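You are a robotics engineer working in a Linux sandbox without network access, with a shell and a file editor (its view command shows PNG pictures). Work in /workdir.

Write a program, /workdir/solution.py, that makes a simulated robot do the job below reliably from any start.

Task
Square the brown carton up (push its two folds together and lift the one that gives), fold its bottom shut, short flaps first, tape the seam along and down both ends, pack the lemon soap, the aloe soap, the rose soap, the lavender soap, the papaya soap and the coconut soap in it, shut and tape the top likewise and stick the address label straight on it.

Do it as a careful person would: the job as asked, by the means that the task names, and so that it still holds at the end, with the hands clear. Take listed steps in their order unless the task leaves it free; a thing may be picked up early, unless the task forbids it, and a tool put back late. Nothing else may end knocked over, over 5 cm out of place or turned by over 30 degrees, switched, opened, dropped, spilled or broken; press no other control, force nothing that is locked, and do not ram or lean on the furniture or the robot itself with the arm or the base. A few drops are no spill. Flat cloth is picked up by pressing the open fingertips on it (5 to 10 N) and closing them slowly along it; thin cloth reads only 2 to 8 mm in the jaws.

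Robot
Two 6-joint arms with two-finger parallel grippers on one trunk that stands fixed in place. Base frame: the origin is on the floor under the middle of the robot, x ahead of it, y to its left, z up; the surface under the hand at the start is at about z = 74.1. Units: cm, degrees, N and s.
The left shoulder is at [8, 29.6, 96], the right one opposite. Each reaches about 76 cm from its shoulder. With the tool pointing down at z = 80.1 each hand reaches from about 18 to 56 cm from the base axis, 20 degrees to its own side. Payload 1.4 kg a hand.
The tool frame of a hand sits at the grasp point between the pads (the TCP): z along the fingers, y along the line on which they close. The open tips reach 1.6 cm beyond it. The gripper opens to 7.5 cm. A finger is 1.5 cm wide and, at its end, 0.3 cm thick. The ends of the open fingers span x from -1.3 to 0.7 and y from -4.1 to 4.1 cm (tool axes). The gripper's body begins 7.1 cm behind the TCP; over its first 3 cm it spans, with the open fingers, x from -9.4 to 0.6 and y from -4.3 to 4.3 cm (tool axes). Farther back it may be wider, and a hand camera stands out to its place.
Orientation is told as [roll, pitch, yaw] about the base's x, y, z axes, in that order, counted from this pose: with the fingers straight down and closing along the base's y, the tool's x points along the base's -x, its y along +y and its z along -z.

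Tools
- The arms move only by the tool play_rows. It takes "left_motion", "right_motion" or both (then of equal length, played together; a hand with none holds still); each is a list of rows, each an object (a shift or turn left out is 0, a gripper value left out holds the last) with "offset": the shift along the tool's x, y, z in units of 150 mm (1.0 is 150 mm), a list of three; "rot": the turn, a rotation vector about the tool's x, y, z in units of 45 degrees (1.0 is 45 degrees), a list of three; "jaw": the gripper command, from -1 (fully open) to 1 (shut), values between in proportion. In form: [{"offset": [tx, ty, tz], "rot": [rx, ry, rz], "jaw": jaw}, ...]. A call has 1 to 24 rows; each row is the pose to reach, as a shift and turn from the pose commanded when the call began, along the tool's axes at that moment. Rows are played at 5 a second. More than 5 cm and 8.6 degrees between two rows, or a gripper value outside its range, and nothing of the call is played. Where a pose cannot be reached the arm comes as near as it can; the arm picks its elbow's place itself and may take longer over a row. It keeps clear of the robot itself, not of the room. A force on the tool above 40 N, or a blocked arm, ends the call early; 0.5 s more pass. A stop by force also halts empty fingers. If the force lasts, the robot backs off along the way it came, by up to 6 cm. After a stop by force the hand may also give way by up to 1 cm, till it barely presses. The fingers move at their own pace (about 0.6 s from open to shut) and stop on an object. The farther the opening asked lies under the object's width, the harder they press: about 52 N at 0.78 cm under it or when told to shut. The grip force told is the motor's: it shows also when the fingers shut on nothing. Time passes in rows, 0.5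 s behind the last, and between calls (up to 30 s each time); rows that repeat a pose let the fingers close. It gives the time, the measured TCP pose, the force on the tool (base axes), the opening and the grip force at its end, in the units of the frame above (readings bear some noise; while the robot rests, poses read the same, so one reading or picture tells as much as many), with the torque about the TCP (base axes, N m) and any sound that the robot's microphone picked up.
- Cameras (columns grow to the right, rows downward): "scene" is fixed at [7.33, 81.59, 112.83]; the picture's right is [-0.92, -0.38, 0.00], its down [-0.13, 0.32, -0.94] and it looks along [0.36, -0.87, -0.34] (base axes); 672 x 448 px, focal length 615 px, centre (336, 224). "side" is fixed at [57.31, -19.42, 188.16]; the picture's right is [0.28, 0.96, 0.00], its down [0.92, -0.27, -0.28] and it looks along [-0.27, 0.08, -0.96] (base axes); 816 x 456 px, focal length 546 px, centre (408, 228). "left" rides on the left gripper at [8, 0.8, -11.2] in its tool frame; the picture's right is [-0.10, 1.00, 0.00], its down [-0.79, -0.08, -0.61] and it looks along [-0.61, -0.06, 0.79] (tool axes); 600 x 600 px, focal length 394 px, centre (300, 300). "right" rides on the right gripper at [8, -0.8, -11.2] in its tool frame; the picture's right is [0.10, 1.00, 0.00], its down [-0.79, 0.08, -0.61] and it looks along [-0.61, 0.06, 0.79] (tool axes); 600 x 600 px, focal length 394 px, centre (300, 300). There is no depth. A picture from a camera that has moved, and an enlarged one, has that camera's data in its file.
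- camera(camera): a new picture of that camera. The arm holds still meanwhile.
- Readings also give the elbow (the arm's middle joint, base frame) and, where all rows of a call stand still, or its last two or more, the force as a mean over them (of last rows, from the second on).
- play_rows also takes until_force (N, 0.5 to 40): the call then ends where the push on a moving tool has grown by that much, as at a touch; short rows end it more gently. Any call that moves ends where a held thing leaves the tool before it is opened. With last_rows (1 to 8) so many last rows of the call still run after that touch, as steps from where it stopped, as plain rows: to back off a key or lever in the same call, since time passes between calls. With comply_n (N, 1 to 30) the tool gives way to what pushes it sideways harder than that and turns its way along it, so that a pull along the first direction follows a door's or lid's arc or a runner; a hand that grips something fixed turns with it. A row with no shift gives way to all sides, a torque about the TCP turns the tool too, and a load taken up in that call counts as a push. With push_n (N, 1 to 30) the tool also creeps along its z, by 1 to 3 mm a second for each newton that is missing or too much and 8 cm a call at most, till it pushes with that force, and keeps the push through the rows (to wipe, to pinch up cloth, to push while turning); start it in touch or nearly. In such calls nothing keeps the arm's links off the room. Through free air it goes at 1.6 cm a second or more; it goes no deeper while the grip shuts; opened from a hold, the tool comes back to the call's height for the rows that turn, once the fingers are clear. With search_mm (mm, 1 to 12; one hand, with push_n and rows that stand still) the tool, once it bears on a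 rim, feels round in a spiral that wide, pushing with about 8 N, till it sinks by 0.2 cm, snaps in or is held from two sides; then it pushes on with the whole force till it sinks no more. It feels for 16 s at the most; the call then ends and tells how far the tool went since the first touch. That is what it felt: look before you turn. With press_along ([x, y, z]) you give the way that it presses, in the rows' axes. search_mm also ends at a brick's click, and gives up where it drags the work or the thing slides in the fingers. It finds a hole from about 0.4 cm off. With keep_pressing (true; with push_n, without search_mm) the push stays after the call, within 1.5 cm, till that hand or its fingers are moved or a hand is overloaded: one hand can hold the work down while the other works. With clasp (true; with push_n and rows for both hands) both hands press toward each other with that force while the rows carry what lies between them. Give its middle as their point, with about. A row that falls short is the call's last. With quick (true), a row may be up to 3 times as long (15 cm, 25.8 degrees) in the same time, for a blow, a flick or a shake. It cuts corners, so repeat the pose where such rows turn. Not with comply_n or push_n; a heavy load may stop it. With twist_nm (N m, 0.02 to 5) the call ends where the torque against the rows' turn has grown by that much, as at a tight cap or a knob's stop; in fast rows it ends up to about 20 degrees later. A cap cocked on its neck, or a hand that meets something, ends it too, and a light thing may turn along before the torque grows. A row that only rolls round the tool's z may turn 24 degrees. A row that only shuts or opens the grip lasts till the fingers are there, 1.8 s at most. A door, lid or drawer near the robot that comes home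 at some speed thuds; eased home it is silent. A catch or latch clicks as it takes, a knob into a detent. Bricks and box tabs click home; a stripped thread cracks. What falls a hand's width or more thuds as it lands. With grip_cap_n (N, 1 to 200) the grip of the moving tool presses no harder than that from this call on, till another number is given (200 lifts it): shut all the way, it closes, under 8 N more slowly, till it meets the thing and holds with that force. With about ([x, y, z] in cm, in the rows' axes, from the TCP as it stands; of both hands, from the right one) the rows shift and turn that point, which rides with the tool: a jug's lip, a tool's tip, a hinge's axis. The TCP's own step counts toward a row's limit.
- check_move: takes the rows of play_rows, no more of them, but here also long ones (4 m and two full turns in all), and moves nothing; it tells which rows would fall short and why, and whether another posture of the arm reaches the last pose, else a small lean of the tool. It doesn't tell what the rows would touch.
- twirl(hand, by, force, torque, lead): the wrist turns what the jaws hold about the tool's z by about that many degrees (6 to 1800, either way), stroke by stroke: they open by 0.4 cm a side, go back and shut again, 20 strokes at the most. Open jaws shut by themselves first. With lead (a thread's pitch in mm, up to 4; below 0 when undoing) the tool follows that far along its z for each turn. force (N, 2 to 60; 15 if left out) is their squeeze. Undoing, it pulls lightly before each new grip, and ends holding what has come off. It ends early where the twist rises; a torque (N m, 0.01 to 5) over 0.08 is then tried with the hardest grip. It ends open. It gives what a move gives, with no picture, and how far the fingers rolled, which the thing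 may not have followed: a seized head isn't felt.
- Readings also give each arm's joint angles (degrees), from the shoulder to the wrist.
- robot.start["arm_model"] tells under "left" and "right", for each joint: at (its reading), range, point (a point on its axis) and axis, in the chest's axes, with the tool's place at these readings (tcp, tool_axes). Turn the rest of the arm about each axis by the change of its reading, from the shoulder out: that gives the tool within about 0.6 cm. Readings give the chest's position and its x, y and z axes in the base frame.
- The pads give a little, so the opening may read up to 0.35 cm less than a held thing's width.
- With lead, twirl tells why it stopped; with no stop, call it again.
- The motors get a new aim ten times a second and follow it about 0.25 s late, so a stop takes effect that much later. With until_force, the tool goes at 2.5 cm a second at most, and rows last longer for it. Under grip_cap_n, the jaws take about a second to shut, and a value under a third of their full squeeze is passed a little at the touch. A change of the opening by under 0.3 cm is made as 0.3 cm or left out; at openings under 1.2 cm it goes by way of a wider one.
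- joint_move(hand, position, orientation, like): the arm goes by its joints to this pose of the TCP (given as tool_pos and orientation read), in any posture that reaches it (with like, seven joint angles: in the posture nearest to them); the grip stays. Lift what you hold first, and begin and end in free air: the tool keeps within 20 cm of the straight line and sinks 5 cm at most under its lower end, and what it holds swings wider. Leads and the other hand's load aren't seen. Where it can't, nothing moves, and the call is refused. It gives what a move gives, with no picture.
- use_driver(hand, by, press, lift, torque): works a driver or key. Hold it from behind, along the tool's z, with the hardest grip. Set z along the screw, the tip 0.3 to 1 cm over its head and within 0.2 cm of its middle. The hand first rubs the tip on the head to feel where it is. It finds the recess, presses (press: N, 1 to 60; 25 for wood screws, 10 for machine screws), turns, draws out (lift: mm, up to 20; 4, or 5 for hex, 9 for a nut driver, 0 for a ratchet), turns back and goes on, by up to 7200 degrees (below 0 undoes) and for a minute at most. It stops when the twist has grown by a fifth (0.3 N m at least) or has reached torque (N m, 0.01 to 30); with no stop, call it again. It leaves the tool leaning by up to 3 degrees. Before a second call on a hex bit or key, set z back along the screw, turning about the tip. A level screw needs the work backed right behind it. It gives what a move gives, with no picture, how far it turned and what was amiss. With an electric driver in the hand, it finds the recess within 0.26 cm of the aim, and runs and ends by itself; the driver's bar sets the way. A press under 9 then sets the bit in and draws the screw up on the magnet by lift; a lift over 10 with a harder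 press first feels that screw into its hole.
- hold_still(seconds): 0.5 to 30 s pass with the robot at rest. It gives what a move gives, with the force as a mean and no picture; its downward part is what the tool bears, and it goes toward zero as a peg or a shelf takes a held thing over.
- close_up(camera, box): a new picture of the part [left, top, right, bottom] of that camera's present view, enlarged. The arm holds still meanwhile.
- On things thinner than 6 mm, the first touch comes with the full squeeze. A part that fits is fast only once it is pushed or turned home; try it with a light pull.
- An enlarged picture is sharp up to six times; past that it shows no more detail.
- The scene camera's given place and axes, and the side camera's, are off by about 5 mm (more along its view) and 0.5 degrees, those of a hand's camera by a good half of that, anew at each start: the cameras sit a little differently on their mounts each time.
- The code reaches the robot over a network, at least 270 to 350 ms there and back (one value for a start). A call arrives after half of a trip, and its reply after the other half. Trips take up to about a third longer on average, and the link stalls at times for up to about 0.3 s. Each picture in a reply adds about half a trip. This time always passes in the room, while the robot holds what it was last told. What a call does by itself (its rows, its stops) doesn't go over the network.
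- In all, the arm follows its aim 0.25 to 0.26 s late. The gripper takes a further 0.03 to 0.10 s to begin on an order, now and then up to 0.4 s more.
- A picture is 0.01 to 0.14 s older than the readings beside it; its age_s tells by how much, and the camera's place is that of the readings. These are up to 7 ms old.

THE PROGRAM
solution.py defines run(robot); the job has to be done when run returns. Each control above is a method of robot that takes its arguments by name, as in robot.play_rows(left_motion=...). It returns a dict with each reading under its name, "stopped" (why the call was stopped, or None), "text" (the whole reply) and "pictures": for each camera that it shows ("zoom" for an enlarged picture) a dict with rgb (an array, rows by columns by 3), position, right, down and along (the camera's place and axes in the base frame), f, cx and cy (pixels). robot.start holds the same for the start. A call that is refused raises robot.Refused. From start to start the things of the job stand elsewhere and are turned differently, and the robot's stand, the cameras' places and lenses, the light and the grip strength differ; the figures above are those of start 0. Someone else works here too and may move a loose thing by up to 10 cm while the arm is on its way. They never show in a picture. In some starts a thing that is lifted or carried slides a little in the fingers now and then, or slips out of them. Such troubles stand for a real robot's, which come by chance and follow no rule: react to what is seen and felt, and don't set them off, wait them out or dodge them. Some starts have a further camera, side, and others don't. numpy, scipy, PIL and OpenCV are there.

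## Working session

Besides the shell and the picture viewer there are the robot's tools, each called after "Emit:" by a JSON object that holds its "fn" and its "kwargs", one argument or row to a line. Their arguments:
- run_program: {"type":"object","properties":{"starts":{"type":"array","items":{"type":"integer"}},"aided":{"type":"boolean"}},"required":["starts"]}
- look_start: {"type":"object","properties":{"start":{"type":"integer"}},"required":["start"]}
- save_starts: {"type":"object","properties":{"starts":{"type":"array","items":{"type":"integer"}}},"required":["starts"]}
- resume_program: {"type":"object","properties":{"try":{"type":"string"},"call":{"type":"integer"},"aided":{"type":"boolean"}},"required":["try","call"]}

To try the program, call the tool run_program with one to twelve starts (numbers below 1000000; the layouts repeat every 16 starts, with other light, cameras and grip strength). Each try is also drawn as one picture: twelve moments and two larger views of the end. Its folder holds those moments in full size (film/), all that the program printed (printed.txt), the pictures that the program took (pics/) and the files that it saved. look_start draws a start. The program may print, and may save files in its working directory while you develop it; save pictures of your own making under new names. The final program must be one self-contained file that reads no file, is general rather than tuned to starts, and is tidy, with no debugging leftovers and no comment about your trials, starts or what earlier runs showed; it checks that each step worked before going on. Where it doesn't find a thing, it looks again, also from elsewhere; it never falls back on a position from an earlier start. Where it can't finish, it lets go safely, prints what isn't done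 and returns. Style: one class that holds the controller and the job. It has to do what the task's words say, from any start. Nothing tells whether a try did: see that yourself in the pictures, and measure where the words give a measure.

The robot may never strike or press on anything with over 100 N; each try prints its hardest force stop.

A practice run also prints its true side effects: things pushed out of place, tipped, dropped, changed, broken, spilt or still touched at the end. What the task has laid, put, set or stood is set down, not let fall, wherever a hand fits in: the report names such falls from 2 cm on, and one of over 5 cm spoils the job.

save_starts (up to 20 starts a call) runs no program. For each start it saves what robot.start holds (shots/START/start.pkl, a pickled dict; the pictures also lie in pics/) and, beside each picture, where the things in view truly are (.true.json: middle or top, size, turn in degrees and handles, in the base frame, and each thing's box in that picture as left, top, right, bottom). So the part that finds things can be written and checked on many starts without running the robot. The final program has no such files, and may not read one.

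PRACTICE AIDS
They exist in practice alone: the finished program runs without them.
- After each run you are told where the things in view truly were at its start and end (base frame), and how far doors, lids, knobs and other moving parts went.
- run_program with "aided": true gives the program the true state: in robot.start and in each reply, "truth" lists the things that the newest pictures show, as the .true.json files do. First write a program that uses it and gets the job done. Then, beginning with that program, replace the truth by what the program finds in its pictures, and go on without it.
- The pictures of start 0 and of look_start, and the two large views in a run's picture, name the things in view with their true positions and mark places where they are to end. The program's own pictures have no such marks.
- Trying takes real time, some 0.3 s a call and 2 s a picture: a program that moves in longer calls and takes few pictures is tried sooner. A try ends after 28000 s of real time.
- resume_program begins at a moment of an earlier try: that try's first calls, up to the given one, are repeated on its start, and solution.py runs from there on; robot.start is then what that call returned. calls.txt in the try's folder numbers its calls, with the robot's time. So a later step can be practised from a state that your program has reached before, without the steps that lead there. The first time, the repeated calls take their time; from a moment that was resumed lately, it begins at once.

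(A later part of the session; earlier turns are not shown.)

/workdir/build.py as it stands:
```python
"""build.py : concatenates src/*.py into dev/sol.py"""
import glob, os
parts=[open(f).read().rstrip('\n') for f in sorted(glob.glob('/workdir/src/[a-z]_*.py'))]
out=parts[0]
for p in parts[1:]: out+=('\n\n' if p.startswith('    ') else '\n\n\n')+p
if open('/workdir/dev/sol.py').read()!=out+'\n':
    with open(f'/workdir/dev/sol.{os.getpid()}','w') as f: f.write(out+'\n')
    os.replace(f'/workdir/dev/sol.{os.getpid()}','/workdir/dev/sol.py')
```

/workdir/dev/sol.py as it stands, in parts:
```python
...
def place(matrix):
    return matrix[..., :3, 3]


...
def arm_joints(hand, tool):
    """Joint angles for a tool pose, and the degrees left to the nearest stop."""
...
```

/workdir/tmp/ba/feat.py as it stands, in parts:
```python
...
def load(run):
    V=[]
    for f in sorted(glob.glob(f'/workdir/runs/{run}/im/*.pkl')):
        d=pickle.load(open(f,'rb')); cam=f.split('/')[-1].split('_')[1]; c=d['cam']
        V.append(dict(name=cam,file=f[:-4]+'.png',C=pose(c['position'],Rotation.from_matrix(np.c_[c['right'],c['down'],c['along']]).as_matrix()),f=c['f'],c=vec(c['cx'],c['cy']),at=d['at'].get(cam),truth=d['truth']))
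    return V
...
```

```bash
cd /workdir && cat src/i_*.py src/j_*.py src/k_*.py src/l_*.py; cat dev/exp_full.py
```

```text
    # Taping

    def plan_gun(self):
        """How to lay the gun on its board so that the hand can take it facing the butt, as taping needs."""
        home, board = self.frame("gun"), self.furniture["tool board"]
        around = [*self.room("gun", "tool board"), block(self.station, (-16, 12), (-13, 13), (0, 18))]
        self.opening["right"] = 5

        def laid(x, y, yaw):
            return home @ level(x, y, 0, yaw)

        def cost(x, y, yaw, lean):
            gun, lifts = laid(x, y, yaw), shift(z=vec(0, 8))
            risk = sum(self.risk("right", lifts @ tools, ROBOT_BLOCKS + self.furniture["label"], other=self.rest("left"), clear=1.5)
                       for tools in (home @ gun_grasp(lean), gun @ gun_grasp(lean), gun @ TAPING_GRASP))
            points = np.concatenate([apply(laid(x * share, y * share, yaw * share), GUN_BALLS[:, :3]) for share in (0.5, 1)], -2)
            crowding = np.maximum(1.5 + np.tile(GUN_BALLS[:, 3], 2) - block_gaps(points, around), 0).max(-1)
            feet = apply(gun, [ROLL + (0, 2, -3.3), ROLL + (2, 0, -3.3), (0, 0, -3.3)])
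            overhang = np.maximum(block_gaps(feet, board), 0).max(-1)
            return risk + 2 * crowding**2 + 4 * overhang**2 + ((vec(x, y, yaw, lean - 15)[:, 0] / vec(12, 15, 120, 25))**2).sum(-1)

        values, risk = search(cost, [(-8, 10), (-14, 4), (20, 110), (0, 30)])
        self.log('gun', values, round(risk, 1))
        self.gun_home, self.gun_ready, self.carrying_grasp = home, laid(*values[:3]), gun_grasp(values[3])

    def take_gun(self, grasp):
        self.travel("right", shift(z=8) @ self.frame("gun") @ grasp, 5.5)
        self.check_thing("gun", "right")
        tool = self.frame("gun") @ grasp
        self.move({"right": tool}, step=1.5)
        self.settle({"right": tool})
        self.grip("right", 0)
        if not self.holds("right", HANDLE_WIDTH):
            raise RuntimeError("the fingers missed the tape gun")
        self.grasp = grasp
        self.take_up("right", self.at["right"] @ inverse(grasp), GUN_BALLS, GUN_WEIGHT)
        del self.furniture["gun"]
        self.move({"right": shift(z=2.5) @ tool}, step=1.0)

    def lay_gun(self, gun):
        tool = gun @ self.grasp
        self.move({"right": shift(z=2.5) @ tool}, bend=5)
        self.settle({"right": shift(z=2.5) @ tool}, tries=1)
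        self.move({"right": shift(z=-2.7) @ self.aim["right"]}, step=0.7)
        self.load["right"] = NO_LOAD
        self.move({"right": tool}, rest=1)
        self.grip("right", 5.5)
        self.move({"right": shift(z=8) @ tool})
        self.note("gun", (*place(gun), heading(gun)))
        self.seek("gun", [self.see("right")], self.found["gun"], (12, 12, 0.1, 45))

    def shift_gun(self, goal):
        self.take_gun(self.carrying_grasp)
        self.lay_gun(goal)

    def seam(self):
        """A frame in the middle of the shut upper flaps' outside: x along the seam to the left, z up."""
        frame = self.carton @ turn(y=180 * (self.carton[2, 2] < 0)) @ shift(z=HALF_HEIGHT + BOARD)
        return frame @ turn(z=180 * (frame[1, 0] < 0))

    def rolling(self, track):
        """The tool's poses for a track of the roller."""
        along, up, slope = np.array(track, float).T[:3]
        return self.seam() @ shift(along, 0, up) @ turn(y=180 - slope) @ turn(x=-90) @ pose(-ROLLER) @ self.grasp

    def roll(self, track, holder, weight):
        """Runs the roller along a track while the left hand holds the carton down. Gives what was heard."""
        self.heard = ""
        forward, upward = np.array(track, float).T[3:]
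        ahead = forward[:, None] * self.seam()[:3, 0]
        self.move({"right": pressing("right", self.rolling(track), ahead + upward[:, None] * Z, apply(inverse(self.grasp), ROLLER)),
                   "left": pressing("left", holder, -0.6 * ahead - weight * Z)}, step=0.7, bend=4)
        self.gun_log(track)
        return self.heard

    def tape(self, end):
        """Presses the long flaps shut and tapes up the right end, along the seam and down the left end."""
        self.take_gun(TAPING_GRASP)
        self.move({"right": shift(z=12) @ self.aim["right"]}, step=1.5)

        def holder():
            return self.seam() @ fingertip((4, 0, 0.5), -45, 0, 180)

        self.travel("left", shift(z=8) @ holder(), WIDE_OPEN)
        self.check_carton(["left"])
        self.settle({"left": shift(z=8) @ holder()})
        self.move({"left": [shift(z=3) @ holder(), pressing("left", holder(), -15 * Z)]}, step=1.2)
        self.flaps[end] = 90
        self.check_carton(["left"], 3)
        start = self.rolling(ONSET)[0]
        self.travel("right", shift(z=10) @ start)
        self.move({"right": start}, step=1.5)
        self.settle({"right": start})
        self.gun_log(ONSET[:1])
        if "rip" not in self.roll(ONSET, holder(), 17):
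            raise RuntimeError("the tape doesn't catch")
        self.roll(OVER_THE_EDGE, holder(), 17)
        self.move({"left": [holder(), shift(z=4) @ holder() @ shift(z=-3)]})
        spot = apply(self.seam(), (7, -5.2, 0))
        holder = pose(spot) @ self.plan_touch("left", spot, self.rolling([*ALONG_THE_SEAM, *PAST_THE_EDGE, CUTS[0]]))
        self.travel("left", shift(z=3) @ holder)
        self.settle({"left": shift(z=3) @ holder})
        self.move({"left": [holder, pressing("left", holder, -18 * Z)]}, step=1)
        self.roll(ALONG_THE_SEAM, holder, 18)
        for point in PAST_THE_EDGE:
            self.roll([point], holder, 18)
            self.settle({"right": self.rolling([point])[0]}, within=0.6)
        self.roll(DOWN_THE_END, holder, 18)
        if not any("snap" in self.roll([cut], holder, 18) for cut in CUTS):
            raise RuntimeError("the tape isn't cut")
        self.roll(LIFT_OFF, holder, 18)
        self.move({"left": [holder, shift(z=3) @ holder @ shift(z=-3)]})
        self.travel("right", shift(z=12) @ self.gun_ready @ self.grasp)
        self.lay_gun(self.gun_ready)
    # Turning the taped carton over

    def plan_clasp(self, hand, wall, cartons):
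        """A hand's pose on an end wall, in the carton's frame, for carrying it through these poses."""
        self.opening[hand] = 0
        panels = list(carton_blocks(cartons, 90, self.flaps).values())
        gaps = np.r_[3, np.zeros(len(cartons) - 2), 3]

        def grasp(phase, lean, flip):
            return (wall_frame(wall) @ shift(0, -BOARD - 0.2, 1) @ turn(y=phase) @ turn(x=lean - 90)
                    @ turn(z=180 * (flip > 0)) @ pose(-TIP))

        def cost(*values):
            tools = cartons @ pose(-gaps[:, None] * wall_frame(wall)[:3, 1]) @ grasp(*values)
            return self.risk(hand, tools, self.room() + [self.top()], panels, self.rest(OTHER[hand])) + np.abs(values[1][:, 0] - 45) / 30

        values, risk = search(cost, [(-180, 180), (15, 65), (-1, 1)])
        self.log('clasp', hand, values, round(risk, 1))
        return grasp(*values)

    def roll_over(self, angle, force=7):
        """Both hands clasp the carton by its ends, roll it about its length and set it down where both reach well."""
        cartons = self.rolled(angle, self.rolling_spot)
        cartons = np.array([cartons[0], *(shift(z=1.8) @ cartons), cartons[-1]])
        walls = self.share_out((LEFT, RIGHT))
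        grasps = {hand: self.plan_clasp(hand, wall, cartons) for hand, wall in walls.items()}
        inward = {hand: (cartons @ wall_frame(wall))[:, :3, 1] for hand, wall in walls.items()}

        def beside(index, gap):
            return {hand: pose(-gap * inward[hand][index]) @ cartons[index] @ grasps[hand] for hand in SIDE}

        for hand, tool in beside(0, 3).items():
            self.travel(hand, tool)
        self.check_carton(SIDE)
        self.move(beside(0, 1.2))
        self.settle(beside(0, 1.2))
        aims = {hand: pressing(hand, cartons @ grasps[hand], force * inward[hand]) for hand in SIDE}
        self.move({hand: way[0] for hand, way in aims.items()}, step=0.7)
        self.move({hand: way[1:-1] for hand, way in aims.items()}, step=1.5, bend=4)
        self.shot('scene', tag='over')
        self.move({hand: shift(z=-0.7) @ way[-1] for hand, way in aims.items()}, step=0.7)
        self.move(beside(-1, 3), step=1)
        self.carton = cartons[-1]
    # Soaps

    def floor(self):
        """A frame in the middle of the upright carton's floor: x to the left."""
        return self.carton @ turn(z=180 * (self.carton[1, 0] < 0)) @ shift(z=BOARD - HALF_HEIGHT)

    def packed(self, name):
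        return (np.abs(apply(inverse(self.carton), self.found[name][:3])) < (LENGTH / 2, WIDTH / 2, HALF_HEIGHT)).all()

    def slot(self, name):
        """Where a soap belongs: two rows from the carton's right end, and one on top, all clear of the left top flap."""
        row, column = divmod(SOAPS.index(name), 2)
        first, half = (self.furniture[soap][0][1] for soap in (SOAPS[column], name))
        along = (half[0] + 0.8, 2 * first[0] + half[0] + 2.1, 2 * first[0] + 1.5)[row] - LENGTH / 2
        return self.floor() @ shift(along, (half[1] + 0.8) * (2 * column - 1), half[2] + 2 * first[2] * (row == 2))

    def soap_lift(self, name):
        return pose(turn(z=outward("left", self.found[name]))[:3, :3] @ (-2, 0, 7))

    def plan_carry(self, name, goal, walls=()):
        """The tool's poses for taking a soap and for putting it at a goal between walls, and their risk."""
        soap, half = self.furniture[name][0]
        self.opening["left"] = 2 * half[1] + 1
        under = block(soap, (-20, 20), (-20, 20), (-9, -half[2]))
        blocks = self.room("soap board", *SOAPS) + self.panels(*((BOTTOM, wall) for wall in range(4)))

        def ends(along, lean, side, flip, pitch, roll, turned):
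            grasp = turn(z=180 * (flip > 0)) @ fingertip(vec(along, 0, 1.1 - half[2] + np.abs(lean) / 70 + np.abs(side) / 35), lean, 0, 0)
            tilted = shift(z=half[0] * np.abs(sind(pitch)) + half[1] * np.abs(sind(roll))) @ turn(roll, pitch)
            return soap @ turn(x=side) @ grasp, goal @ tilted @ turn(z=180 * (turned > 0)) @ grasp

        def cost(*values):
            take, put = ends(*values)
            return (self.risk("left", np.array([pose(), self.soap_lift(name)]) @ take, blocks, [under, *self.room(name)], clear=1.5)
                    + 2 * self.risk("left", put, [] if walls else blocks, walls, clear=1.2)
                    + ((vec(*values)[:, 0] / vec(4, 25, 10, 99, 9, 9, 99))**2).sum(-1))

        values, risk = search(cost, [(-size, size) for size in (half[0] - 1.1, 46, 20, 1, 15, 12, 1)], 400, 10)
        self.log('carry', name, values, round(risk, 1))
        return *(tool[0] for tool in ends(*values[:, None])), risk

    def spare_spot(self, name):
        """A free place on the table, in easy reach, for a soap."""
        soap, half = self.furniture[name][0]
        blocks, edge = self.room(name) + self.panels(), self.frame("table edge")

        def cost(x, y):
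            point = vec(x, y, self.table + 1)
            tight = np.maximum(7 - np.minimum(block_gaps(point, blocks), apply(inverse(edge), point)[..., 0]), 0)
            return (tight**2 + ((np.hypot(x - 6, y - 30) - 42) / 4)**2 + norm(point - place(soap)) / 20)[:, 0]

        spot = search(cost, [(20, 60), (5, 55)])[0]
        return level(*spot, self.table + half[2], heading(soap) + outward("left", spot) - outward("left", place(soap)))

    def pack(self, name):
        """Puts a soap into the carton, or nearer first, if it can't be taken as the carton needs.

        The hand barely fits in, so its body passes the right flap's edge first and its camera the left one after that.
        """
        goal, entry = self.slot(name), self.floor() @ fingertip(vec(vec(0, 2, -0.6), 0, vec(23, 9.5, 7)), vec(-25, 3, 3), 0, 180)
        walls = [block(self.floor() @ shift(-0.4) @ wall_frame(wall), (-15, 15), (-9, 0), (0, 2 * HALF_HEIGHT + FLAP - 0.5)) for wall in range(4)]
        take, put, risk = self.plan_carry(name, goal, walls)
        if risk > 12:
            goal, entry = self.spare_spot(name), []
            take, put, risk = self.plan_carry(name, goal)
        before, width = self.frame(name), self.found[name][4]
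        lift, way = self.soap_lift(name), np.array([*entry, shift(z=3) @ put, put])
        self.travel("left", lift @ take, min(width + 2, WIDE_OPEN))
        self.check_thing(name, "left")
        take = self.frame(name) @ inverse(before) @ take
        self.steer({"left": shift(z=vec(3, 1.2)) @ take})
        self.move({"left": shift(z=place(take)[2] - place(self.at["left"])[2]) @ self.aim["left"]}, step=0.6)
        self.grip("left", 0)
        if not self.holds("left", width):
            raise RuntimeError(f"the fingers missed the {name} soap")
        self.take_up("left", self.furniture.pop(name)[0][0], SOAP_BALLS, SOAP_WEIGHT)
        self.move({"left": lift @ take})
        self.travel("left", way[0])
        self.steer({"left": way})
        if len(entry) and name in SOAPS[2:4]:
            along, across = self.floor()[:3, :2].T
            way[-2:] = pose(place(way[-2:]) - 1.2 * along, turn(*5 * across) @ put)
            self.move({"left": way[-1]}, step=0.6)
        self.grip("left", self.width["left"] + 0.9)
        self.load["left"] = NO_LOAD
        self.move({"left": way[-2::-1]}, step=1.5)
        self.note(name, (*apply(goal, 0.31 * width * Z), heading(goal), width))
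        self.shot('left', tag='packed')
    # The label

    def label_place(self):
        """On the near top flap, along the seam."""
        return self.seam() @ shift(y=3.6)

    def laying(self, along, up):
        """The right tool's pose for holding the label over its place."""
        return self.label_place() @ label_grip(along, up, 32, self.label_aside)

    def take_label(self):
        """Pinches the end that sticks out of the feeder and draws the label off."""
        def peeling(pitch, aside):
            return self.frame("label") @ label_grip(vec(-4, 0, -3, -7, -7), vec(0, 0, 1, 5, 12), pitch + vec(0, 0, 0, 5, 10), aside)

        def cost(pitch, aside):
            self.label_aside = aside
            tools = np.concatenate([peeling(pitch, aside), self.laying(vec(2, 0, -7), vec(10, 1, 6))], 1)
            return self.risk("right", tools, self.room("label") + [self.top()], other=self.rest("left")) + (pitch + aside)[:, 0] / 20

        self.travel("right", self.viewpoint("right", place(self.frame("label")), 24, (-20, 0)), 3.5)
        self.check_thing("label", "right")
        values, risk = search(cost, [(22, 50), (0, 45)], 60, 4)
        self.log('label', values, round(risk, 1))
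        tools, self.label_aside = peeling(*values), values[1]
        self.travel("right", tools[0])
        self.steer({"right": tools[:2]}, step=1)
        self.grip("right", 0)
        self.move({"right": tools[2:]}, step=0.6)
        self.take_up("right", self.at["right"], HANGING_LABEL, 0)
        self.shot('scene', place(self.at["right"]), 12, 'label')
        self.shot('right', tag='label')

    def lay_label(self):
        """Lets the label's free end down on its place; the left hand presses it on, and the right lets go."""
        goal = self.label_place()
        self.travel("right", self.laying(2.2, 10))
        self.load["right"] = NO_LOAD
        stance = self.plan_touch("left", apply(goal, [(9, 0, 5), (0, 0, 0), (-4, -2, 2)]), self.laying(vec(2, 0, -7), vec(10, 1, 6)))

        def dab(*spots):
            for spot in spots:
                tool = pose(apply(goal, (*spot, 0))) @ stance
                self.move({"left": [shift(z=2) @ self.at["left"], shift(z=2) @ tool, pressing("left", tool, -6 * Z)]}, step=1)

        self.travel("left", pose(apply(goal, (9, 0, 5))) @ stance)
        self.check_carton(["left"])
        self.settle({"right": self.laying(2.2, 10)})
        self.shot('right', tag='label')
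        self.steer({"right": self.laying(vec(2.2, 1.7, 0.6, 0), vec(8, 5, 3, 0.8))}, step=0.8)
        dab((4, 0), (0, 0))
        self.grip("right", 1.3)
        self.move({"right": self.laying(-4, 1.5)}, step=0.5)
        self.move({"right": self.laying(-7, 6)}, step=1.5)
        dab((-4, 2), (-4, -2), (4, -2), (4, 2))
        self.move({"left": shift(z=4) @ self.at["left"]})
        self.shot('scene', place(goal), 12, 'label')
from hook import *
def run(robot):
    s=Dev(robot); s.begin(); s.plan_gun()
    s.make_room(); s.open_tube(); s.look_at_carton(spans=(12,12,0,30,40)); s.stand_up(); s.square_walls()
    s.look_at_carton(BOTTOM,spans=(12,12,0,30,30))
    s.travel('left',s.rest('left'))
    for w in (RIGHT,LEFT): s.start_flap('right',w)
    s.look_at_carton(BOTTOM,spans=(12,12,0,30,30))
    s.crease(BOTTOM,(LEFT,RIGHT),158,15); s.look_at_carton(BOTTOM,spans=(12,12,0,30,10))
    s.travel('right',s.rest('right')); s.start_flap('left',BACK); s.start_flap('left',FRONT); s.look_at_carton(BOTTOM,spans=(12,12,0,30,10))
    s.crease(BOTTOM,(FRONT,BACK),90,8); s.look_at_carton(BOTTOM,spans=(12,12,0,30,10))
    s.shift_gun(s.gun_ready); s.tape(BOTTOM); s.look_at_carton()
    s.roll_over(0); s.look_at_carton(); s.roll_over(90); s.look_at_carton(); s.roll_over(90); s.look_at_carton(TOP); s.drag(s.packing_spot); s.look_at_carton(TOP)
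    for n in SOAPS:
        for k in range(3):
            if not s.packed(n): s.pack(n)
    s.look_at_carton(TOP); s.drag(s.station); s.look_at_carton(TOP); s.tuck_top(); s.look_at_carton(TOP)
    s.travel('right',s.rest('right')); s.start_flap('left',s.share_out((FRONT,BACK))['right']); s.look_at_carton(TOP); s.crease(TOP,(FRONT,BACK),90,5); s.look_at_carton(TOP)
    s.tape(TOP); s.shift_gun(s.gun_home); s.look_at_carton(); s.take_label(); s.lay_label()
```

```bash
cd /workdir && ./lg.sh 071 500 999 'zzzz' | tail -20; cat dev/hook.py; cat lg.sh mk.py; ls runs | tail -5; cat solution.py
```

```text
#508 t1074 travel<pack |L [57.9 7 86.3] e[-0.1 0.4 0.4] F[-3 2 -1] w6.4 
#509 SEEK papaya [60.1 7.7 78.6 91 4.5] q1.00 err[0 -0.6 0] -1.0
#510 t1076 steer<pack |L [57.1 6.7 80.6] e[-2.7 1.3 -1.4] F[-2 2 8] w6.4 
 !! margin left -0.1 [18.9 75.1 23.5 65.1 83.2 109.8]
#511 t1078 settle<steer |L [57.8 6.4 80.5] e[-3.6 1.8 -2.5] F[-2 1 6] w6.4 
 !! margin left 0.5 [19 74.2 24.7 64.9 83.5 109.8]
#512 t1079 settle<steer |L [58.2 6.2 80.5] e[-3.1 1.5 -2.7] F[-1 1 6] w6.4 
"""dev subclass: logging, truth, resume"""
import os, sys, pickle, time, re, types
exec(open('/workdir/build.py').read())
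from sol import *
import sol
np.set_printoptions(precision=1, suppress=True, linewidth=200, legacy='1.25')
WN=['front','left','back','right']
class Dev(Packer):
    def __init__(s, robot, resume=None):
        s.n=0; s.truth={}; s.fresh={}; s.logf=open('log.txt','w'); s.dry=getattr(robot,'start').get('dry',False); s.cpu=time.process_time()
        for d in ('st','im'): os.makedirs(d,exist_ok=True)
        if resume:
            s.robot=robot; s.__dict__.update(pickle.load(open(f'/workdir/runs/{resume[0]}/st/{resume[1]}.pkl','rb'))); s.n=resume[1]
            s.fixed=pickle.load(open(f'/workdir/runs/{resume[0]}/st/fixed.pkl','rb'))
            if not s.dry: s.read(robot.start)
        else: super().__init__(robot)
        pickle.dump(s.fixed,open('st/fixed.pkl','wb'))
        s.cams={c:{k:(v if k!='rgb' else v.shape) for k,v in p.items()} for c,p in s.fixed.items()}
    def log(s,*a):
        print(*a,file=sys.stdout if s.dry else s.logf,flush=True)
    def read(s,r):
        super().read(r)
        if r.get('truth'):
            new={t['name']:t for t in r['truth']}
            if r.get('pictures'): s.fresh={**s.fresh,**new} if getattr(s,'looked',0) else new; s.truth.update(new)
        s.looked=bool(r.get('pictures'))
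    def save(s):
        pickle.dump({k:v for k,v in s.__dict__.items() if k not in('robot','logf','dry','cpu','last','log','fixed')},open(f'st/{s.n}.pkl','wb'))
    def where(s):
        f=sys._getframe(2); o=[]
        while f and len(o)<2:
            if f.f_code.co_name not in('call','play','played','move','<module>','<listcomp>','<dictcomp>'): o.append(f'{f.f_code.co_name}')
            f=f.f_back
        return '<'.join(o)
    def call(s,name,**kw):
        s.save(); r=super().call(name,**kw); s.n+=1; s.last=r
        if name not in('play_rows','camera','close_up'): s.log(f'#{s.n}',name,s.extra(r))
        return r
    def extra(s,r):
        return ' '.join(l for l in r['text'].split('\n') if not l.startswith(('left_','right_','chest','clock','left joints','right joints','stops so')))[:150]
    def play(s,paths,**kw):
        for h,p in paths.items():
            q,m=arm_joints(h,np.array(p))
            if m.min()<2: s.log('  !! margin',h,round(m.min(),1),q[m.argmin()])
        s.heard0=s.heard
        try: super().play(paths)
        finally: s.played(paths)
    def played(s,paths):
        r=getattr(s,'last',dict(text=''))
        if s.dry: s.at=dict(s.aim); s.reading=dict(s.command); s.width=dict(s.opening)
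        o=f"#{s.n} t{r.get('clock',0):.0f} {s.where()}"
        for h in paths:
            o+=f" |{h[0].upper()} {place(s.at[h])}"+(f" q{arm_joints(h,s.at[h])[0].round()}" if s.dry else f" e{place(s.at[h])-place(s.aim[h])} F{s.force[h].round().astype(int)} w{s.width[h]:.1f}")
        s.log(re.sub(r'\[ +','[',re.sub(r' +',' ',o)),re.sub('heard:.*','',s.extra(r)),s.heard[len(s.heard0):].replace('heard:',';')); s.save()
    def true_carton(s,guess=None):
        """(pose, shear, flaps) fitted to the newest truth"""
        T=s.fresh; flaps=s.flaps.copy(); shear=s.shear; P={}
        for n,t in T.items():
            w=n.split()
            if n=='brown carton': P[FRONT]=t['centre']
            elif n.endswith(' wall'): P[WN.index(w[2])]=t['centre']; shear=180-t['now'] if w[2]=='back' else t['now']
            elif n.endswith(' flap'): k=(int(w[3]=='top'),WN.index(w[2])); P[k]=t['centre']; flaps[k]=t['now']
        M=carton_blocks(pose(),shear,flaps)
        if len(P)<3: return s.carton,shear,flaps
        a=np.array([place(M[k][0]) for k in P]); b=np.array(list(P.values()))
        R=Rotation.align_vectors(b-b.mean(0),a-a.mean(0))[0].as_matrix()
        return pose(b.mean(0)-R@a.mean(0),R),shear,flaps
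    def describe(s,C,shear,flaps,known=None):
        f=lambda e:' '.join(f'{flaps[e][w]:.0f}' if known is None or f"brown carton {WN[w]} {('bottom','top')[e]} flap" in known else '?' for w in range(4))
        return f"C{place(C)} u{heading(C):.0f} z{C[2,:3]*57.3} sh{shear:.0f} bot[{f(0)}] top[{f(1)}]"
    def keep(s,p,cam,tag):
        name=f'im/{s.n:03d}_{cam}_{tag}'
        cv2.imwrite(name+'.png',p['rgb'][:,:,::-1])
        pickle.dump(dict(cam={k:v for k,v in p.items() if k!='rgb' and np.size(v)<100},truth=s.fresh,at=dict(s.at),width=dict(s.width),carton=s.true_carton() if s.fresh else None),open(name+'.pkl','wb'))
    def shot(s,cam,at=None,radius=20,tag='',take=False):
        if s.dry: s.n+=1; return
        if cam=='side' and cam not in s.cams: cam='scene'
        if cam in SIDE or radius is None: p=s.call('camera',camera=cam)['pictures'][cam]
        else:
            at=place(s.carton)+3*Z if at is None else at
            c=s.cams[cam]; d=np.asarray(at)-c['position']; z=d@c['along']
            u=c['cx']+c['f']*(d@c['right'])/z; v=c['cy']+c['f']*(d@c['down'])/z
            H,W=c['rgb'][:2]; h=min(c['f']*radius/z,H/2); w=h*W/H
            u=np.clip(u,w,W-w); v=np.clip(v,h,H-h)
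            p=s.call('close_up',camera=cam,box=[int(u-w),int(v-h),int(u+w),int(v+h)])['pictures']['zoom']
        s.keep(p,cam,tag)
        if s.fresh:
            st=s.true_carton(); g=s.fresh.get('red tape gun')
            if take: s.carton,s.shear,s.flaps=st
            s.log(f'#{s.n} shot {cam} {tag}:',s.describe(*st,s.fresh) if st[0] is not None else '',f"G{g['centre']} y{g['yaw']} t{g['tilt']}" if g and g['tilt']>1 else '',*[f"{n}{t['centre']}{t.get('size','')}" for n,t in s.fresh.items() if 'tape' in n and 'gun' not in n])
        s.save(); return p
    def true_gun(s):
        g=s.truth['red tape gun']
        if len(s.load['right'][0])==0: return pose(g['handles'][0],turn(z=g['yaw']))
        G=s.at['right']@inverse(s.grasp)
        if s.dry: return G
        G=pose(g['handles'][0],G)
        def res(w):
            T=G@turn(*w)
            return np.r_[(apply(T,(9.3,1.8,0))-g['centre'])/.05,(np.degrees(np.arccos(T[2,2]))-g['tilt'])/.3,wrap(heading(T)-g['yaw'])*norm(T[:2,0])/.3,w/10]
        return G@turn(*least_squares(res,np.zeros(3)).x)
    gauge=np.zeros(3); lean_on_truth=True
    def pack_views(s,views,tag):
        out=[]
        for v in views:
            out.append(SimpleNamespace(**{**v.__dict__,'maps':{},'rgb':cv2.imencode('.png',v.rgb)[1],'free':cv2.imencode('.png',np.minimum(v.free,255).astype(np.uint8))[1]}))
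        return out
    def see(s,camera,*a,**k):
        if s.dry: return None
        v=super().see(camera,*a,**k); s.save(); v.n=s.n; return v
    def true_thing(s,name):
        t=s.truth.get({'gun':'red tape gun','label':'address label'}.get(name,name+' soap'))
        if t is None: return None
        if name=='gun': return np.r_[t['handles'][0]+s.gauge+vec(.45,.15,0)@turn(z=t['yaw'])[:3,:3].T,t['yaw']]
        return np.r_[t['centre']+s.gauge+Z*(t['size'][2]/2 if name in SOAPS else -.15),t['yaw']+90]
    def sought(s,name,values,quality,views):
        t=s.true_thing(name)
        s.log(f'#{s.n} SEEK',name,values,f'q{quality:.2f}','' if t is None else f'err{values[:3]-t[:3]} {wrap(values[3]-t[3],180):.1f}')
        if len(views)<12: pickle.dump(dict(views=s.pack_views(views,name),name=name,values=values,true=t),open(f'st/seek{s.n}.pkl','wb'))
    def seek(s,name,views,guess,spans):
        if s.dry: return s.note(name,guess)
        return super().seek(name,views,guess,spans)
    def fit_carton(s,views,spans,end=None):
        if s.dry: return True
        s._before=(s.carton,s.shear,s.flaps.copy(),spans,end)
        ok=super().fit_carton(views,spans,end)
        return ok or bool(s.truth and s.lean_on_truth)
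    def fitted(s,views,quality):
        st=None; o=''
        if s.truth:
            fresh=s.fresh
            if 'leaflet' not in s.found: s.fresh=s.truth
            st=s.true_carton(); s.fresh=fresh
            if 'leaflet' not in s.found: s.gauge=place(s.carton)-place(st[0]); s.log('gauge',s.gauge)
            st=(pose(s.gauge)@st[0],*st[1:]); d,a=apart(st[0],s.carton); end=s._before[4]
            df=np.zeros(0) if end is None else (s.flaps-st[2])[end]
            o=f'err{place(s.carton)-place(st[0])} {a:.1f} sh{s.shear-st[1]:.0f} f{df.round()}'
            if d>1.2 or a>5 or abs(s.shear-st[1])>6 or (abs(df)>15).any():
                o+=' BAD'
                if s.lean_on_truth: s.carton,s.shear,s.flaps=st
        s.log(f'#{s.n} FIT q{quality:.2f}',s.describe(s.carton,s.shear,s.flaps),o)
        pickle.dump(dict(views=s.pack_views(views,''),before=s._before,after=(s.carton,s.shear,s.flaps),true=st),open(f'st/fit{s.n}.pkl','wb')); s.save()
    def begin(s):
        """survey + finding; in dry runs the stored result"""
        if s.dry:
            s.__dict__.update(pickle.load(open(f"/workdir/tmp/found{s.robot.start['number']}.pkl",'rb')))
            for h in SIDE: s.reading[h]=s.command[h]=s.at[h]=s.aim[h]=s.rest(h)
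        else: s.find_things(s.survey())
        s.choose_station(); s.log('station',place(s.station)[:2],round(heading(s.station)),place(s.rolling_spot)[:2],place(s.packing_spot)[:2]); s.save()
    def why(s,hand,tools,other=None,panels=None):
        c,r,_=s.balls(hand,tools); c2,r2,_=s.balls(OTHER[hand],other); q,m=arm_joints(hand,tools)
        g={n:(block_gaps(c,b)-r).min() for n,b in {**s.furniture,'robot':ROBOT_BLOCKS,'table':[s.top()]}.items()}
        g['arms']=(norm(c[...,:,None,:]-c2[...,None,:,:])-r[:,None]-r2).min(); g['carton']=(block_gaps(c,panels or s.panels())-r).min()
        return f"m{m.min():.0f}@{m.argmin()}{q[m.argmin()].round()} "+' '.join(f'{n} {v:.1f}' for n,v in g.items() if v<2)
    def resisted(s,*a): return 9 if s.dry else super().resisted(*a)
    def holds(s,*a): return s.dry or super().holds(*a)
    def gun_log(s,track):
        if s.dry: s.heard='rip snap'; return
        if not s.truth: return
        S=s.seam(); log=s.log; s.log=lambda *a:0; s.shot('scene',apply(S,(track[-1][0],0,0)),12,'tape'); del s.log
        st=s.true_carton(); old=s.carton; s.carton=st[0]; T=s.seam(); s.carton=old
        g=inverse(T)@s.true_gun()@shift(.45,.15)
        s.log(f'#{s.n} GUN',vec(*track[-1]),'roller',apply(g,ROLLER),'believed',apply(inverse(S)@s.at['right']@inverse(s.grasp),ROLLER),'slope',round(atan2d(-g[2,0],-g[0,0])),'axis',g[[0,2],2]*57,'carton moved',place(T)+s.gauge-place(S),round(heading(T)-heading(S)))
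#!/bin/bash
# lg.sh RUNDIR FROM [TO] [PATTERN-to-drop] : compact log lines between two call numbers
d=$(ls -d /workdir/runs/$1* | tail -1)
awk -v a=$2 -v b=${3:-9999} '{ if (match($0,/^#[0-9]+/)) n=substr($0,2,RLENGTH-1)+0; if (n>=a && n<=b) print }' $d/log.txt | grep -vE "${4:-travel<|hold_still|settle<}" | sed -E 's/ +/ /g; s/\[ /[/g; s/ \]/]/g; s/([0-9])\.([] ])/\1\2/g; s/-0([] ])/0\1/g; s/ (top|bot)\[(\? \? \? \?|0 0 0 0)\]//g; s/ z\[0 0 -?57.3\]//; s/ f\[\]//; s/<run//' | cut -c1-${CUT:-200}
"""mk.py RUN CALL 'from text' ['to text'] : exp.py = the part of exp_full.py from that text on, resumed"""
import sys
s=open('/workdir/dev/exp_full.py').read(); a=s.index(sys.argv[3]); b=s.index(sys.argv[4],a) if len(sys.argv)>4 else len(s)
open('/workdir/dev/exp.py','w').write(f"from hook import *\ndef run(robot):\n    s=Dev(robot,('{sys.argv[1]}',{sys.argv[2]}))\n    "+s[a:b]+'\n')
067_start21
068_start21
069_start21
070_start21
071_start21
import sys; sys.path.insert(0,'/workdir/dev'); sys.dont_write_bytecode=True
def run(robot):
    import exp, shutil, traceback
    shutil.copy('/workdir/dev/exp.py','exp_copy.py')
    exp.run(robot)
```

```bash
cd /workdir && cat src/d_*.py
```

```text
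# Pictures. A view has the camera's name, rgb, colour cast, frame (x right, y down), f, centre and the map "free".

def told_frame(picture):
    axes = np.c_[picture["right"], picture["down"], picture["along"]]
    return pose(picture["position"], Rotation.from_matrix(axes).as_matrix())


def project(view, points):
    local = (np.asarray(points) - place(view.frame)) @ view.frame[:3, :3]
    depth = local[..., 2:]
    return np.where(depth > 1, local[..., :2] / np.maximum(depth, 1) * view.f + view.centre, -1e4)


def rays(view, pixels):
    """Directions in the camera's axes."""
    return unit(vec(*np.moveaxis(pixels - view.centre, -1, 0), view.f))


def pick(image, pixels, *layers):
    """The image's values at these pixels; beyond it, those of its rim."""
    columns, rows = np.moveaxis(np.rint(pixels).astype(int), -1, 0)
    return image[(np.clip(rows, 0, image.shape[0] - 1), np.clip(columns, 0, image.shape[1] - 1), *layers)]


def first_hit(eye, points, blocks):
    """The share of the way from the eye to each point at which a block is met."""
    points = np.swapaxes(points - eye, -1, -2).astype(np.float32)
    nearest = np.full(points.shape[:-2] + points.shape[-1:], 999, np.float32)
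    for middle, half in blocks:
        back = np.swapaxes(middle[..., :3, :3], -1, -2).astype(np.float32)
        pace = 1 / (back @ points + np.float32(1e-9))
        level = back @ (place(middle) - eye).astype(np.float32)[..., None] * pace
        margin = np.abs((half - 0.04).astype(np.float32)[..., None] * pace)
        enter, leave = (level - margin).max(-2), (level + margin).min(-2)
        nearest = np.where((enter < leave) & (enter > 0), np.minimum(enter, nearest), nearest)
    return nearest


def free_range(view, blocks, balls, hulls):
    """How far each pixel sees before it meets a block or a ball; zero in the hulls of some sets of points."""
    height, width = view.rgb.shape[:2]
    eye = place(view.frame)
    sights = rays(view, vec(*np.meshgrid(np.arange(2, width, 4), np.arange(2, height, 4)))) @ view.frame[:3, :3].T
    passing = sights @ (balls[:, :3] - eye).T
    met = (passing > 0) & (norm(balls[:, :3] - eye)**2 - passing**2 < balls[:, 3]**2)
    free = np.minimum(np.where(met, passing, 999).min(-1, initial=999), first_hit(eye, eye + sights, blocks))
    free = cv2.resize(free.astype(np.float32), (width, height), interpolation=cv2.INTER_NEAREST)
    for points in hulls:
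        cv2.fillConvexPoly(free, cv2.convexHull(project(view, points).astype(np.int32)), 0)
    free[[0, -1]] = free[:, [0, -1]] = 0
    return cv2.erode(free, np.ones((11, 11)))


def gripper_hulls(opening):
    finger = np.array([(x, opening / 2 + y, z) for back, thick, z in ((-1.3, 0.4, 1.7), (-9.4, 3.1, -7))
                       for x in (back, 0.7) for y in (0, thick)])
    return finger, finger * vec(1, -1, 1), vec(*np.meshgrid((-10, 0.8), (-9, 9), (-6.1, -11))).reshape(8, 3)


def match_features(views):
    """Spots that show in two views: the views' numbers and the rays to them."""
    sift, features, matches = cv2.SIFT_create(1500, contrastThreshold=0.01), [], []
    for index, view in enumerate(views):
        grey = cv2.cvtColor(view.rgb, cv2.COLOR_RGB2GRAY)
        grey = cv2.convertScaleAbs(grey, alpha=240 / max(np.percentile(grey, 99), 60))
        spots, looks = sift.detectAndCompute(grey, (view.free > 200).astype(np.uint8))
        if len(spots) > 20:
            features.append((index, rays(view, np.array([spot.pt for spot in spots])), unit(np.sqrt(looks))))
    for (i, rays_i, looks_i), (j, rays_j, looks_j) in combinations(features, 2):
        unlike = 1 - looks_i @ looks_j.T
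        best, second = np.partition(unlike, 1, axis=1)[:, :2].T
        partner = unlike.argmin(1)
        good = (best < 0.62 * second) & (unlike.argmin(0)[partner] == np.arange(len(partner)))
        if good.sum() >= 8 and apart(views[i].told, views[j].told)[0] > 1:
            matches += [(i, j, a, b) for a, b in zip(rays_i[good], rays_j[partner[good]])]
    return [np.array(column) for column in zip(*matches)]


def true_frame(view, errors):
    frame = view.told @ nudge(errors)
    return true_tool(view.camera, view.tool, errors) @ inverse(view.tool) @ frame if view.camera in SIDE else frame


def adjust(views):
    """Finds the cameras' errors under which the rays to matching spots meet, and sets the views' frames.

    Gives the errors by camera, the places of the spots, and how many of them bear out each camera.
    """
    first, second, first_rays, second_rays = match_features(views)
    cameras = sorted({view.camera for view in views})
    sizes = np.r_[np.concatenate([ERROR_SIZES * (1 if camera in SIDE else 1.5) for camera in cameras]),
                  np.tile(JOINT_PLAY, len(views))]
    spread = np.zeros((len(views), 18, len(sizes)))
    for index, view in enumerate(views):
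        spread[index] = np.eye(18, len(sizes), 18 * cameras.index(view.camera))
        spread[index, 6:12] += np.eye(6, len(sizes), 18 * len(cameras) + 6 * index)

    def sights(frames, others):
        return (apply(frames[first], first_rays) - place(frames[first]), place(frames[first]),
                apply(others[second], second_rays) - place(others[second]), place(others[second]))

    def misses(frames, others):
        a, start, b, other_start = sights(frames, others)
        line = unit(other_start - start)
        return 400 * (np.cross(a, b) * line).sum(-1) / (np.hypot(norm(np.cross(a, line)), norm(np.cross(b, line))) + 1e-9)

    values, rows = np.zeros(len(sizes)), np.arange(len(first))
    for pixels in (30, 20, 12, 8, 5, 3, 2, 1.5, 1, 1, 0.8, 0.8, 0.8):
        *nudged, frames = np.stack([true_frame(view, errors + 1e-3 * np.eye(19, 18))
                                    for view, errors in zip(views, spread @ values)], 1)
        miss, slopes = misses(frames, frames), np.zeros((len(first), len(views), 18))
        for index, moved in enumerate(nudged):
            slopes[rows, first, index] = (misses(moved, frames) - miss) / 1e-3
            slopes[rows, second, index] = (misses(frames, moved) - miss) / 1e-3
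        slopes = slopes.reshape(len(first), -1) @ spread.reshape(-1, len(sizes))
        weighted = slopes.T / (pixels + miss**2 / pixels)**2
        values -= np.linalg.solve(weighted @ slopes + np.diag(sizes**-2), weighted @ miss + values / sizes**2)
    for view, frame in zip(views, frames):
        view.frame = frame
    a, start, b, other_start = sights(frames, frames)
    across = np.cross(a, b)
    depth = (np.cross(other_start - start, b) * across).sum(-1) / (norm(across)**2 + 1e-12)
    good = (np.abs(miss) < 0.8) & (depth > 10) & (depth < 250 * norm(across))
    names = np.array([view.camera for view in views])
    support = {camera: (names[np.r_[first[good], second[good]]] == camera).sum() for camera in cameras}
    return dict(zip(cameras, values[:18 * len(cameras)].reshape(-1, 18))), (start + depth[:, None] * a)[good], support


# Finding things. A shape is a list of blocks. Its marks are points in a block's own measure, -1 to 1 each way:
# (block, point, axis, weight) on an edge that runs along that axis, or (block, point, colour, weight) on a face.

COLOURS = {  # hue, saturation and brightness, each from and to
    "lemon": (40, 72, 30, 110, 55, 110), "aloe": (80, 150, 18, 110, 35, 110), "rose": (-48, 6, 12, 50, 55, 110),
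    "lavender": (238, 297, 11, 110, 42, 110), "papaya": (18, 42, 42, 110, 58, 110), "coconut": (-99, 399, -9, 19, 60, 110),
    "paper": (-99, 399, -9, 21, 58, 110), "red": (-16, 14, 42, 110, 30, 110), "tape": (19, 40, 53, 110, 20, 110),
    "dark": (-99, 399, -9, 30, -9, 46), "card": (18, 48, 20, 110, 12, 110)}


def colour_map(view, colour):
    """From 0 to 1, how well each pixel has this colour."""
    if colour not in view.maps:
        hue, saturation, value = cv2.split(cv2.cvtColor(
            (cv2.GaussianBlur(view.rgb, (0, 0), 1) / view.cast / 255).astype(np.float32), cv2.COLOR_RGB2HSV))
        channels = (hue + 60) % 360 - 60, 100 * saturation, 100 * np.minimum(value, 1)
        view.maps[colour] = np.prod([np.clip(0.5 + np.minimum(channel - low, high - channel) / 8, 0, 1) for channel, (low, high)
                                     in zip(channels, np.reshape(COLOURS[colour], (3, 2)))], 0).astype(np.float16)
    return view.maps[colour]


def edge_map(view):
    """For each of twelve directions, the distance in half pixels to the nearest straight edge that runs so."""
    if "edges" not in view.maps:
        light, *tints = cv2.split(cv2.cvtColor(view.rgb.astype(np.float32) / 255, cv2.COLOR_RGB2Lab))
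        channels = [light * 2.55] + [128 + 3 * (cv2.GaussianBlur(tint, (0, 0), 1) - 10) for tint in tints]
        detector = cv2.createLineSegmentDetector(scale=0.7, quant=0.8)
        found = [detector.detect(np.clip(channel, 0, 255).astype(np.uint8))[0] for channel in channels]
        lines = np.concatenate([np.zeros((0, 2, 2))] + [part.reshape(-1, 2, 2) for part in found if part is not None])
        runs = lines[:, 1] - lines[:, 0]
        layers = []
        for direction in range(0, 180, 15):
            chosen = (np.abs(wrap(atan2d(runs[:, 1], runs[:, 0]) - direction, 180)) < 13) & (norm(runs) > 14)
            drawing = cv2.polylines(np.ones(light.shape, np.uint8), list(np.rint(lines[chosen]).astype(np.int32)), False, 0)
            layers.append(np.minimum(2 * np.minimum(cv2.distanceTransform(drawing, cv2.DIST_L2, 3), 200), 255).astype(np.uint8))
        view.maps["edges"] = np.stack(layers, -1)
    return view.maps["edges"]


def best_views(views, centre, reach, count=7):
    """The views of hand cameras that together show a level square best, and those of the fixed cameras."""
    points = centre + vec(*np.meshgrid(*[np.linspace(-reach, reach, 7)] * 2), 0).reshape(-1, 3)
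    cover = np.array([(pick(view.free, project(view, points)) > norm(points - place(view.frame)))
                      * unit(place(view.frame) - points)[:, 2] * (view.camera in SIDE) for view in views])
    chosen, need = [view for view in views if view.camera not in SIDE], np.ones(len(points))
    for _ in range(min(count, len(views) - len(chosen))):
        index = np.argmax(cover @ need)
        chosen.append(views[index])
        need, cover[index] = need * (1 - 0.6 * cover[index]), -1
    return chosen


def line_marks(index, start, end, count, weight=1.0, colour=None):
    """Marks spread along a line: an edge, or a stripe of a colour."""
    kind = colour or int(np.argmax(np.abs(np.subtract(end, start))))
    return [(index, mix(vec(*start), vec(*end), (step + 0.5) / count), kind, weight) for step in range(count)]


def agreement(views, blocks, marks, blur):
    """For a stack of shapes and each mark: in how many views it can be seen, and in how many it is borne out."""
    index, spots, kinds, _ = map(list, zip(*marks))
    frames = np.stack(np.broadcast_arrays(*[middle @ pose(axes=half[..., None] * np.eye(3)) for middle, half in blocks]), -3)
    points = apply(frames[..., index, :, :], np.array(spots))
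    edges = [number for number, kind in enumerate(kinds) if kind not in COLOURS]
    runs = unit(np.swapaxes(frames, -1, -2)[..., :3][..., [index[n] for n in edges], [kinds[n] for n in edges], :])
    seen, borne = 0.0, 0.0
    for view in views:
        eye, pixels = place(view.frame), project(view, points)
        distance = norm(points - eye)
        shown = (pick(view.free, pixels) > distance).astype(float)
        if not shown.any():
            continue
        shown *= first_hit(eye, points, blocks) > 1
        proof = np.zeros(shown.shape)
        for colour in COLOURS.keys() & set(kinds):
            chosen = [kind == colour for kind in kinds]
            proof[..., chosen] = pick(colour_map(view, colour), pixels[..., chosen, :])
        if edges:
            size = distance[..., edges] / view.f
            run = project(view, points[..., edges, :] + 0.1 * runs) - pixels[..., edges, :]
            layer = np.rint(atan2d(run[..., 1], run[..., 0]) / 15).astype(int) % 12
            proof[..., edges] = 1 / (1 + (pick(edge_map(view), pixels[..., edges, :], layer) / 2 / (blur / size + 0.5))**2)
            shown[..., edges] *= np.minimum(10 * norm(run) * size, 1)
        seen, borne = seen + shown, borne + shown * proof
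    return seen + np.zeros(points.shape[:-1]), borne + np.zeros(points.shape[:-1])


def fit(views, shape, marks, guess, spans):
    """The values, within spans of a guess, for which a shape agrees best with the views, and the share of it borne out.

    The first four values are x, y, z and yaw.
    """
    random = np.random.default_rng(0)
    guess = np.array(guess, float)
    low, high, tries = guess - spans, guess + spans, int(np.clip(spans[0] * spans[1] * spans[3] / 3, 600, 20000))
    weights = np.array([mark[3] for mark in marks])

    def scores(trials, blur):
        parts = np.array_split(trials.reshape(-1, len(low)), 1 + trials.size // len(low) * len(marks) // 60000)
        seen, borne = np.concatenate([np.array(agreement(views, shape(*part.T), marks, blur)) @ weights for part in parts], 1)
        merit = (borne - 0.3 * seen) / (seen + weights.sum())
        return merit.reshape(trials.shape[:-1]) - (((trials - guess) / (high - low + 1e-9))**2).sum(-1) / 200

    trials = mix(guess, random.uniform(low, high, (tries, len(low))), np.linspace(0, 3, tries)[:, None])
    best = trials[np.argsort(-scores(trials, 1.2))]
    for blur, keep in zip(np.geomspace(1.2, 0.15, 26), np.geomspace(16, 1, 26).astype(int)):
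        parents = best[:keep, None]
        size = (len(parents), 160 // keep, len(low))
        steps = random.normal(size=size) * (high - low) * blur / 12 * random.lognormal(0, 1, size[:2])[..., None]
        trials = parents + steps * (random.random(size) < 0.5)
        trials = np.clip(np.where(random.random(size) < 0.3 / len(low), random.uniform(low, high, size), trials), low, high)
        trials[:, 0] = parents[:, 0]
        rated = scores(trials, blur)
        best = trials[np.arange(len(trials)), rated.argmax(1)][np.argsort(-rated.max(1))]
    seen, borne = agreement(views, shape(*best[0]), marks, 0.3)
    return best[0], borne @ weights / max(seen @ weights, 0.3 * weights.sum())


def carton_marks():
    marks = []
    for index, name in enumerate(carton_blocks(pose(), 90, np.zeros((2, 4)))):
        for side in (-1, 1):
            marks += line_marks(index, (-1, side, 0), (1, side, 0), 2, 0.5, "card")
            if name in range(4):
                marks += line_marks(index, (side, -1, -1), (side, -1, 1), 3, 0.7)
                marks += line_marks(index, (-1, -1, side), (1, -1, side), 4, 0.7)
            else:
                marks += line_marks(index, (-1, side, 1), (1, side, 1), 4, 0.8)
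                marks += [(index, vec(side, face, up), 2, 0.6) for face, up in ((1, -0.7), (-1, -0.2), (1, 0.3), (-1, 0.8))]
    return marks


def rim_marks(index, along, across, weight=1.0):
    """The four edges of a block's upper face."""
    return [mark for side in (-1, 1) for mark in line_marks(index, (-1, side, 1), (1, side, 1), along, weight)
            + line_marks(index, (side, -1, 1), (side, 1, 1), across, weight)]


def soap_marks(name):
    marks = rim_marks(0, 4, 3)
    for side in (-1, 1):
        marks += line_marks(0, (0.48 * side, -1, 1), (0.48 * side, 1, 1), 3, 0.2 if name == "coconut" else 1)
        marks += line_marks(0, (0.75 * side, -1, 1), (0.75 * side, 1, 1), 3, 2, name)
        marks += line_marks(0, (0.39 * side, -1, 1), (0.39 * side, 1, 1), 3, 0.7, "paper")
    return marks


def paper_marks():
    return rim_marks(0, 6, 5) + [mark for side in (-0.93, 0.93) for mark in line_marks(0, (-1, side, 1), (1, side, 1), 5, 1, "paper")]


def gun_marks():
    marks = rim_marks(0, 5, 1, 0.6) + line_marks(2, (0, -0.5, 1), (0, 0.5, 1), 2, 1, "dark")
    for side in (-0.6, 0.6):
        marks += line_marks(0, (-1, side, 1), (1, side, 1), 6, 1, "red")
    for radius, colour in ((0.4, "red"), (0.83, "red"), (1.08, "tape"), (1.33, "tape")):
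        marks += [(1, vec(radius * cosd(angle), radius * sind(angle), 1), colour, 0.6) for angle in range(0, 360, 45)]
    return marks


MODELS = {"label": (label_shape, paper_marks()), "leaflet": (leaflet_shape, paper_marks()), "gun": (gun_shape, gun_marks()),
          "soap board": (board_shape, rim_marks(0, 8, 8)), "tool board": (board_shape, rim_marks(0, 8, 8)),
          "table edge": (table_shape, line_marks(0, (-1, -1, 1), (-1, 1, 1), 30)),
          **{name: (soap_shape, soap_marks(name)) for name in SOAPS}}
```

```bash
cd /workdir && cat > tmp/q.py <<'EOF'
import sys; sys.path.insert(0,'/workdir/dev')
from hook import *
run=sys.argv[1]
for n in range(int(sys.argv[2]),int(sys.argv[3])+1):
    try: d=pickle.load(open(f'/workdir/runs/{run}/st/{n}.pkl','rb'))
    except Exception: continue
    h=sys.argv[4] if len(sys.argv)>4 else 'left'
    a,b=arm_joints(h,d['command'][h])[0],arm_joints(h,d['reading'][h])[0]
    print(n,'cmd',a,'lag',b-a,'P',place(d['command'][h]),place(d['reading'][h]),'F',d['force'][h])
EOF
python3 tmp/q.py 071_start21 505 513; tail -8 runs/071_start21/calls.txt | cut -c1-300; ls runs/071_start21 runs/071_start21/film
```

```text
507 cmd [44.  24.2 72.3 60.3 89.2 -0.5] lag [ 0.1  0.5 -0.2  0.3 -0.2  0.3] P [37.  -0.2 99.4] [36.8 -0.3 99.1] F [ 0.7 -1.1 -0.6]
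508 cmd [ 17.7  65.2  35.1  69.4  82.9 109.5] lag [-0.2 -0.3 -0.5  1.2  0.4 -0.6] P [58.2  6.9 85.9] [58.1  7.3 86.2] F [-3.3  2.  -0.7]
509 cmd [ 17.7  65.2  35.1  69.4  82.9 109.5] lag [-0.2 -0.3 -0.5  1.2  0.4 -0.6] P [58.2  6.9 85.9] [58.1  7.3 86.2] F [-3.3  2.  -0.7]
510 cmd [ 18.3  80.5  24.   75.4  83.  109.8] lag [-0.3 -4.4  0.5  0.1  0.3 -0.4] P [56.1  7.  76.7] [57.3  7.  80.6] F [-1.9  2.5  7.6]
511 cmd [ 18.5  79.9  24.   71.9  82.8 110.1] lag [-0.6 -3.7  0.6  1.4 -0.2 -0.7] P [57.6  6.2 77.4] [58.   6.6 80.5] F [-1.9  1.2  5.7]
512 cmd [ 18.5  79.6  24.   72.3  83.1 110.1] lag [-0.6 -2.8 -0.5  0.5 -0.6 -0.7] P [57.5  6.3 77.6] [58.4  6.4 80.5] F [-1.2  0.6  5.8]
505 1062.2 s play_rows
506 1066.7 s play_rows
507 1067.0 s camera
508 1073.5 s play_rows
509 1073.8 s camera
510 1076.1 s play_rows
511 1077.6 s play_rows
512 1078.7 s play_rows
runs/071_start21:
calls.txt
exp_copy.py
film
film.png
im
log.txt
pics
printed.txt
solution.py
st

runs/071_start21/film:
00_984s.png
01_984s.png
02_984s.png
03_1036s.png
04_1036s.png
05_1036s.png
06_1036s.png
07_1036s.png
08_1036s.png
09_1079s.png
10_1079s.png
11_1079s.png
```

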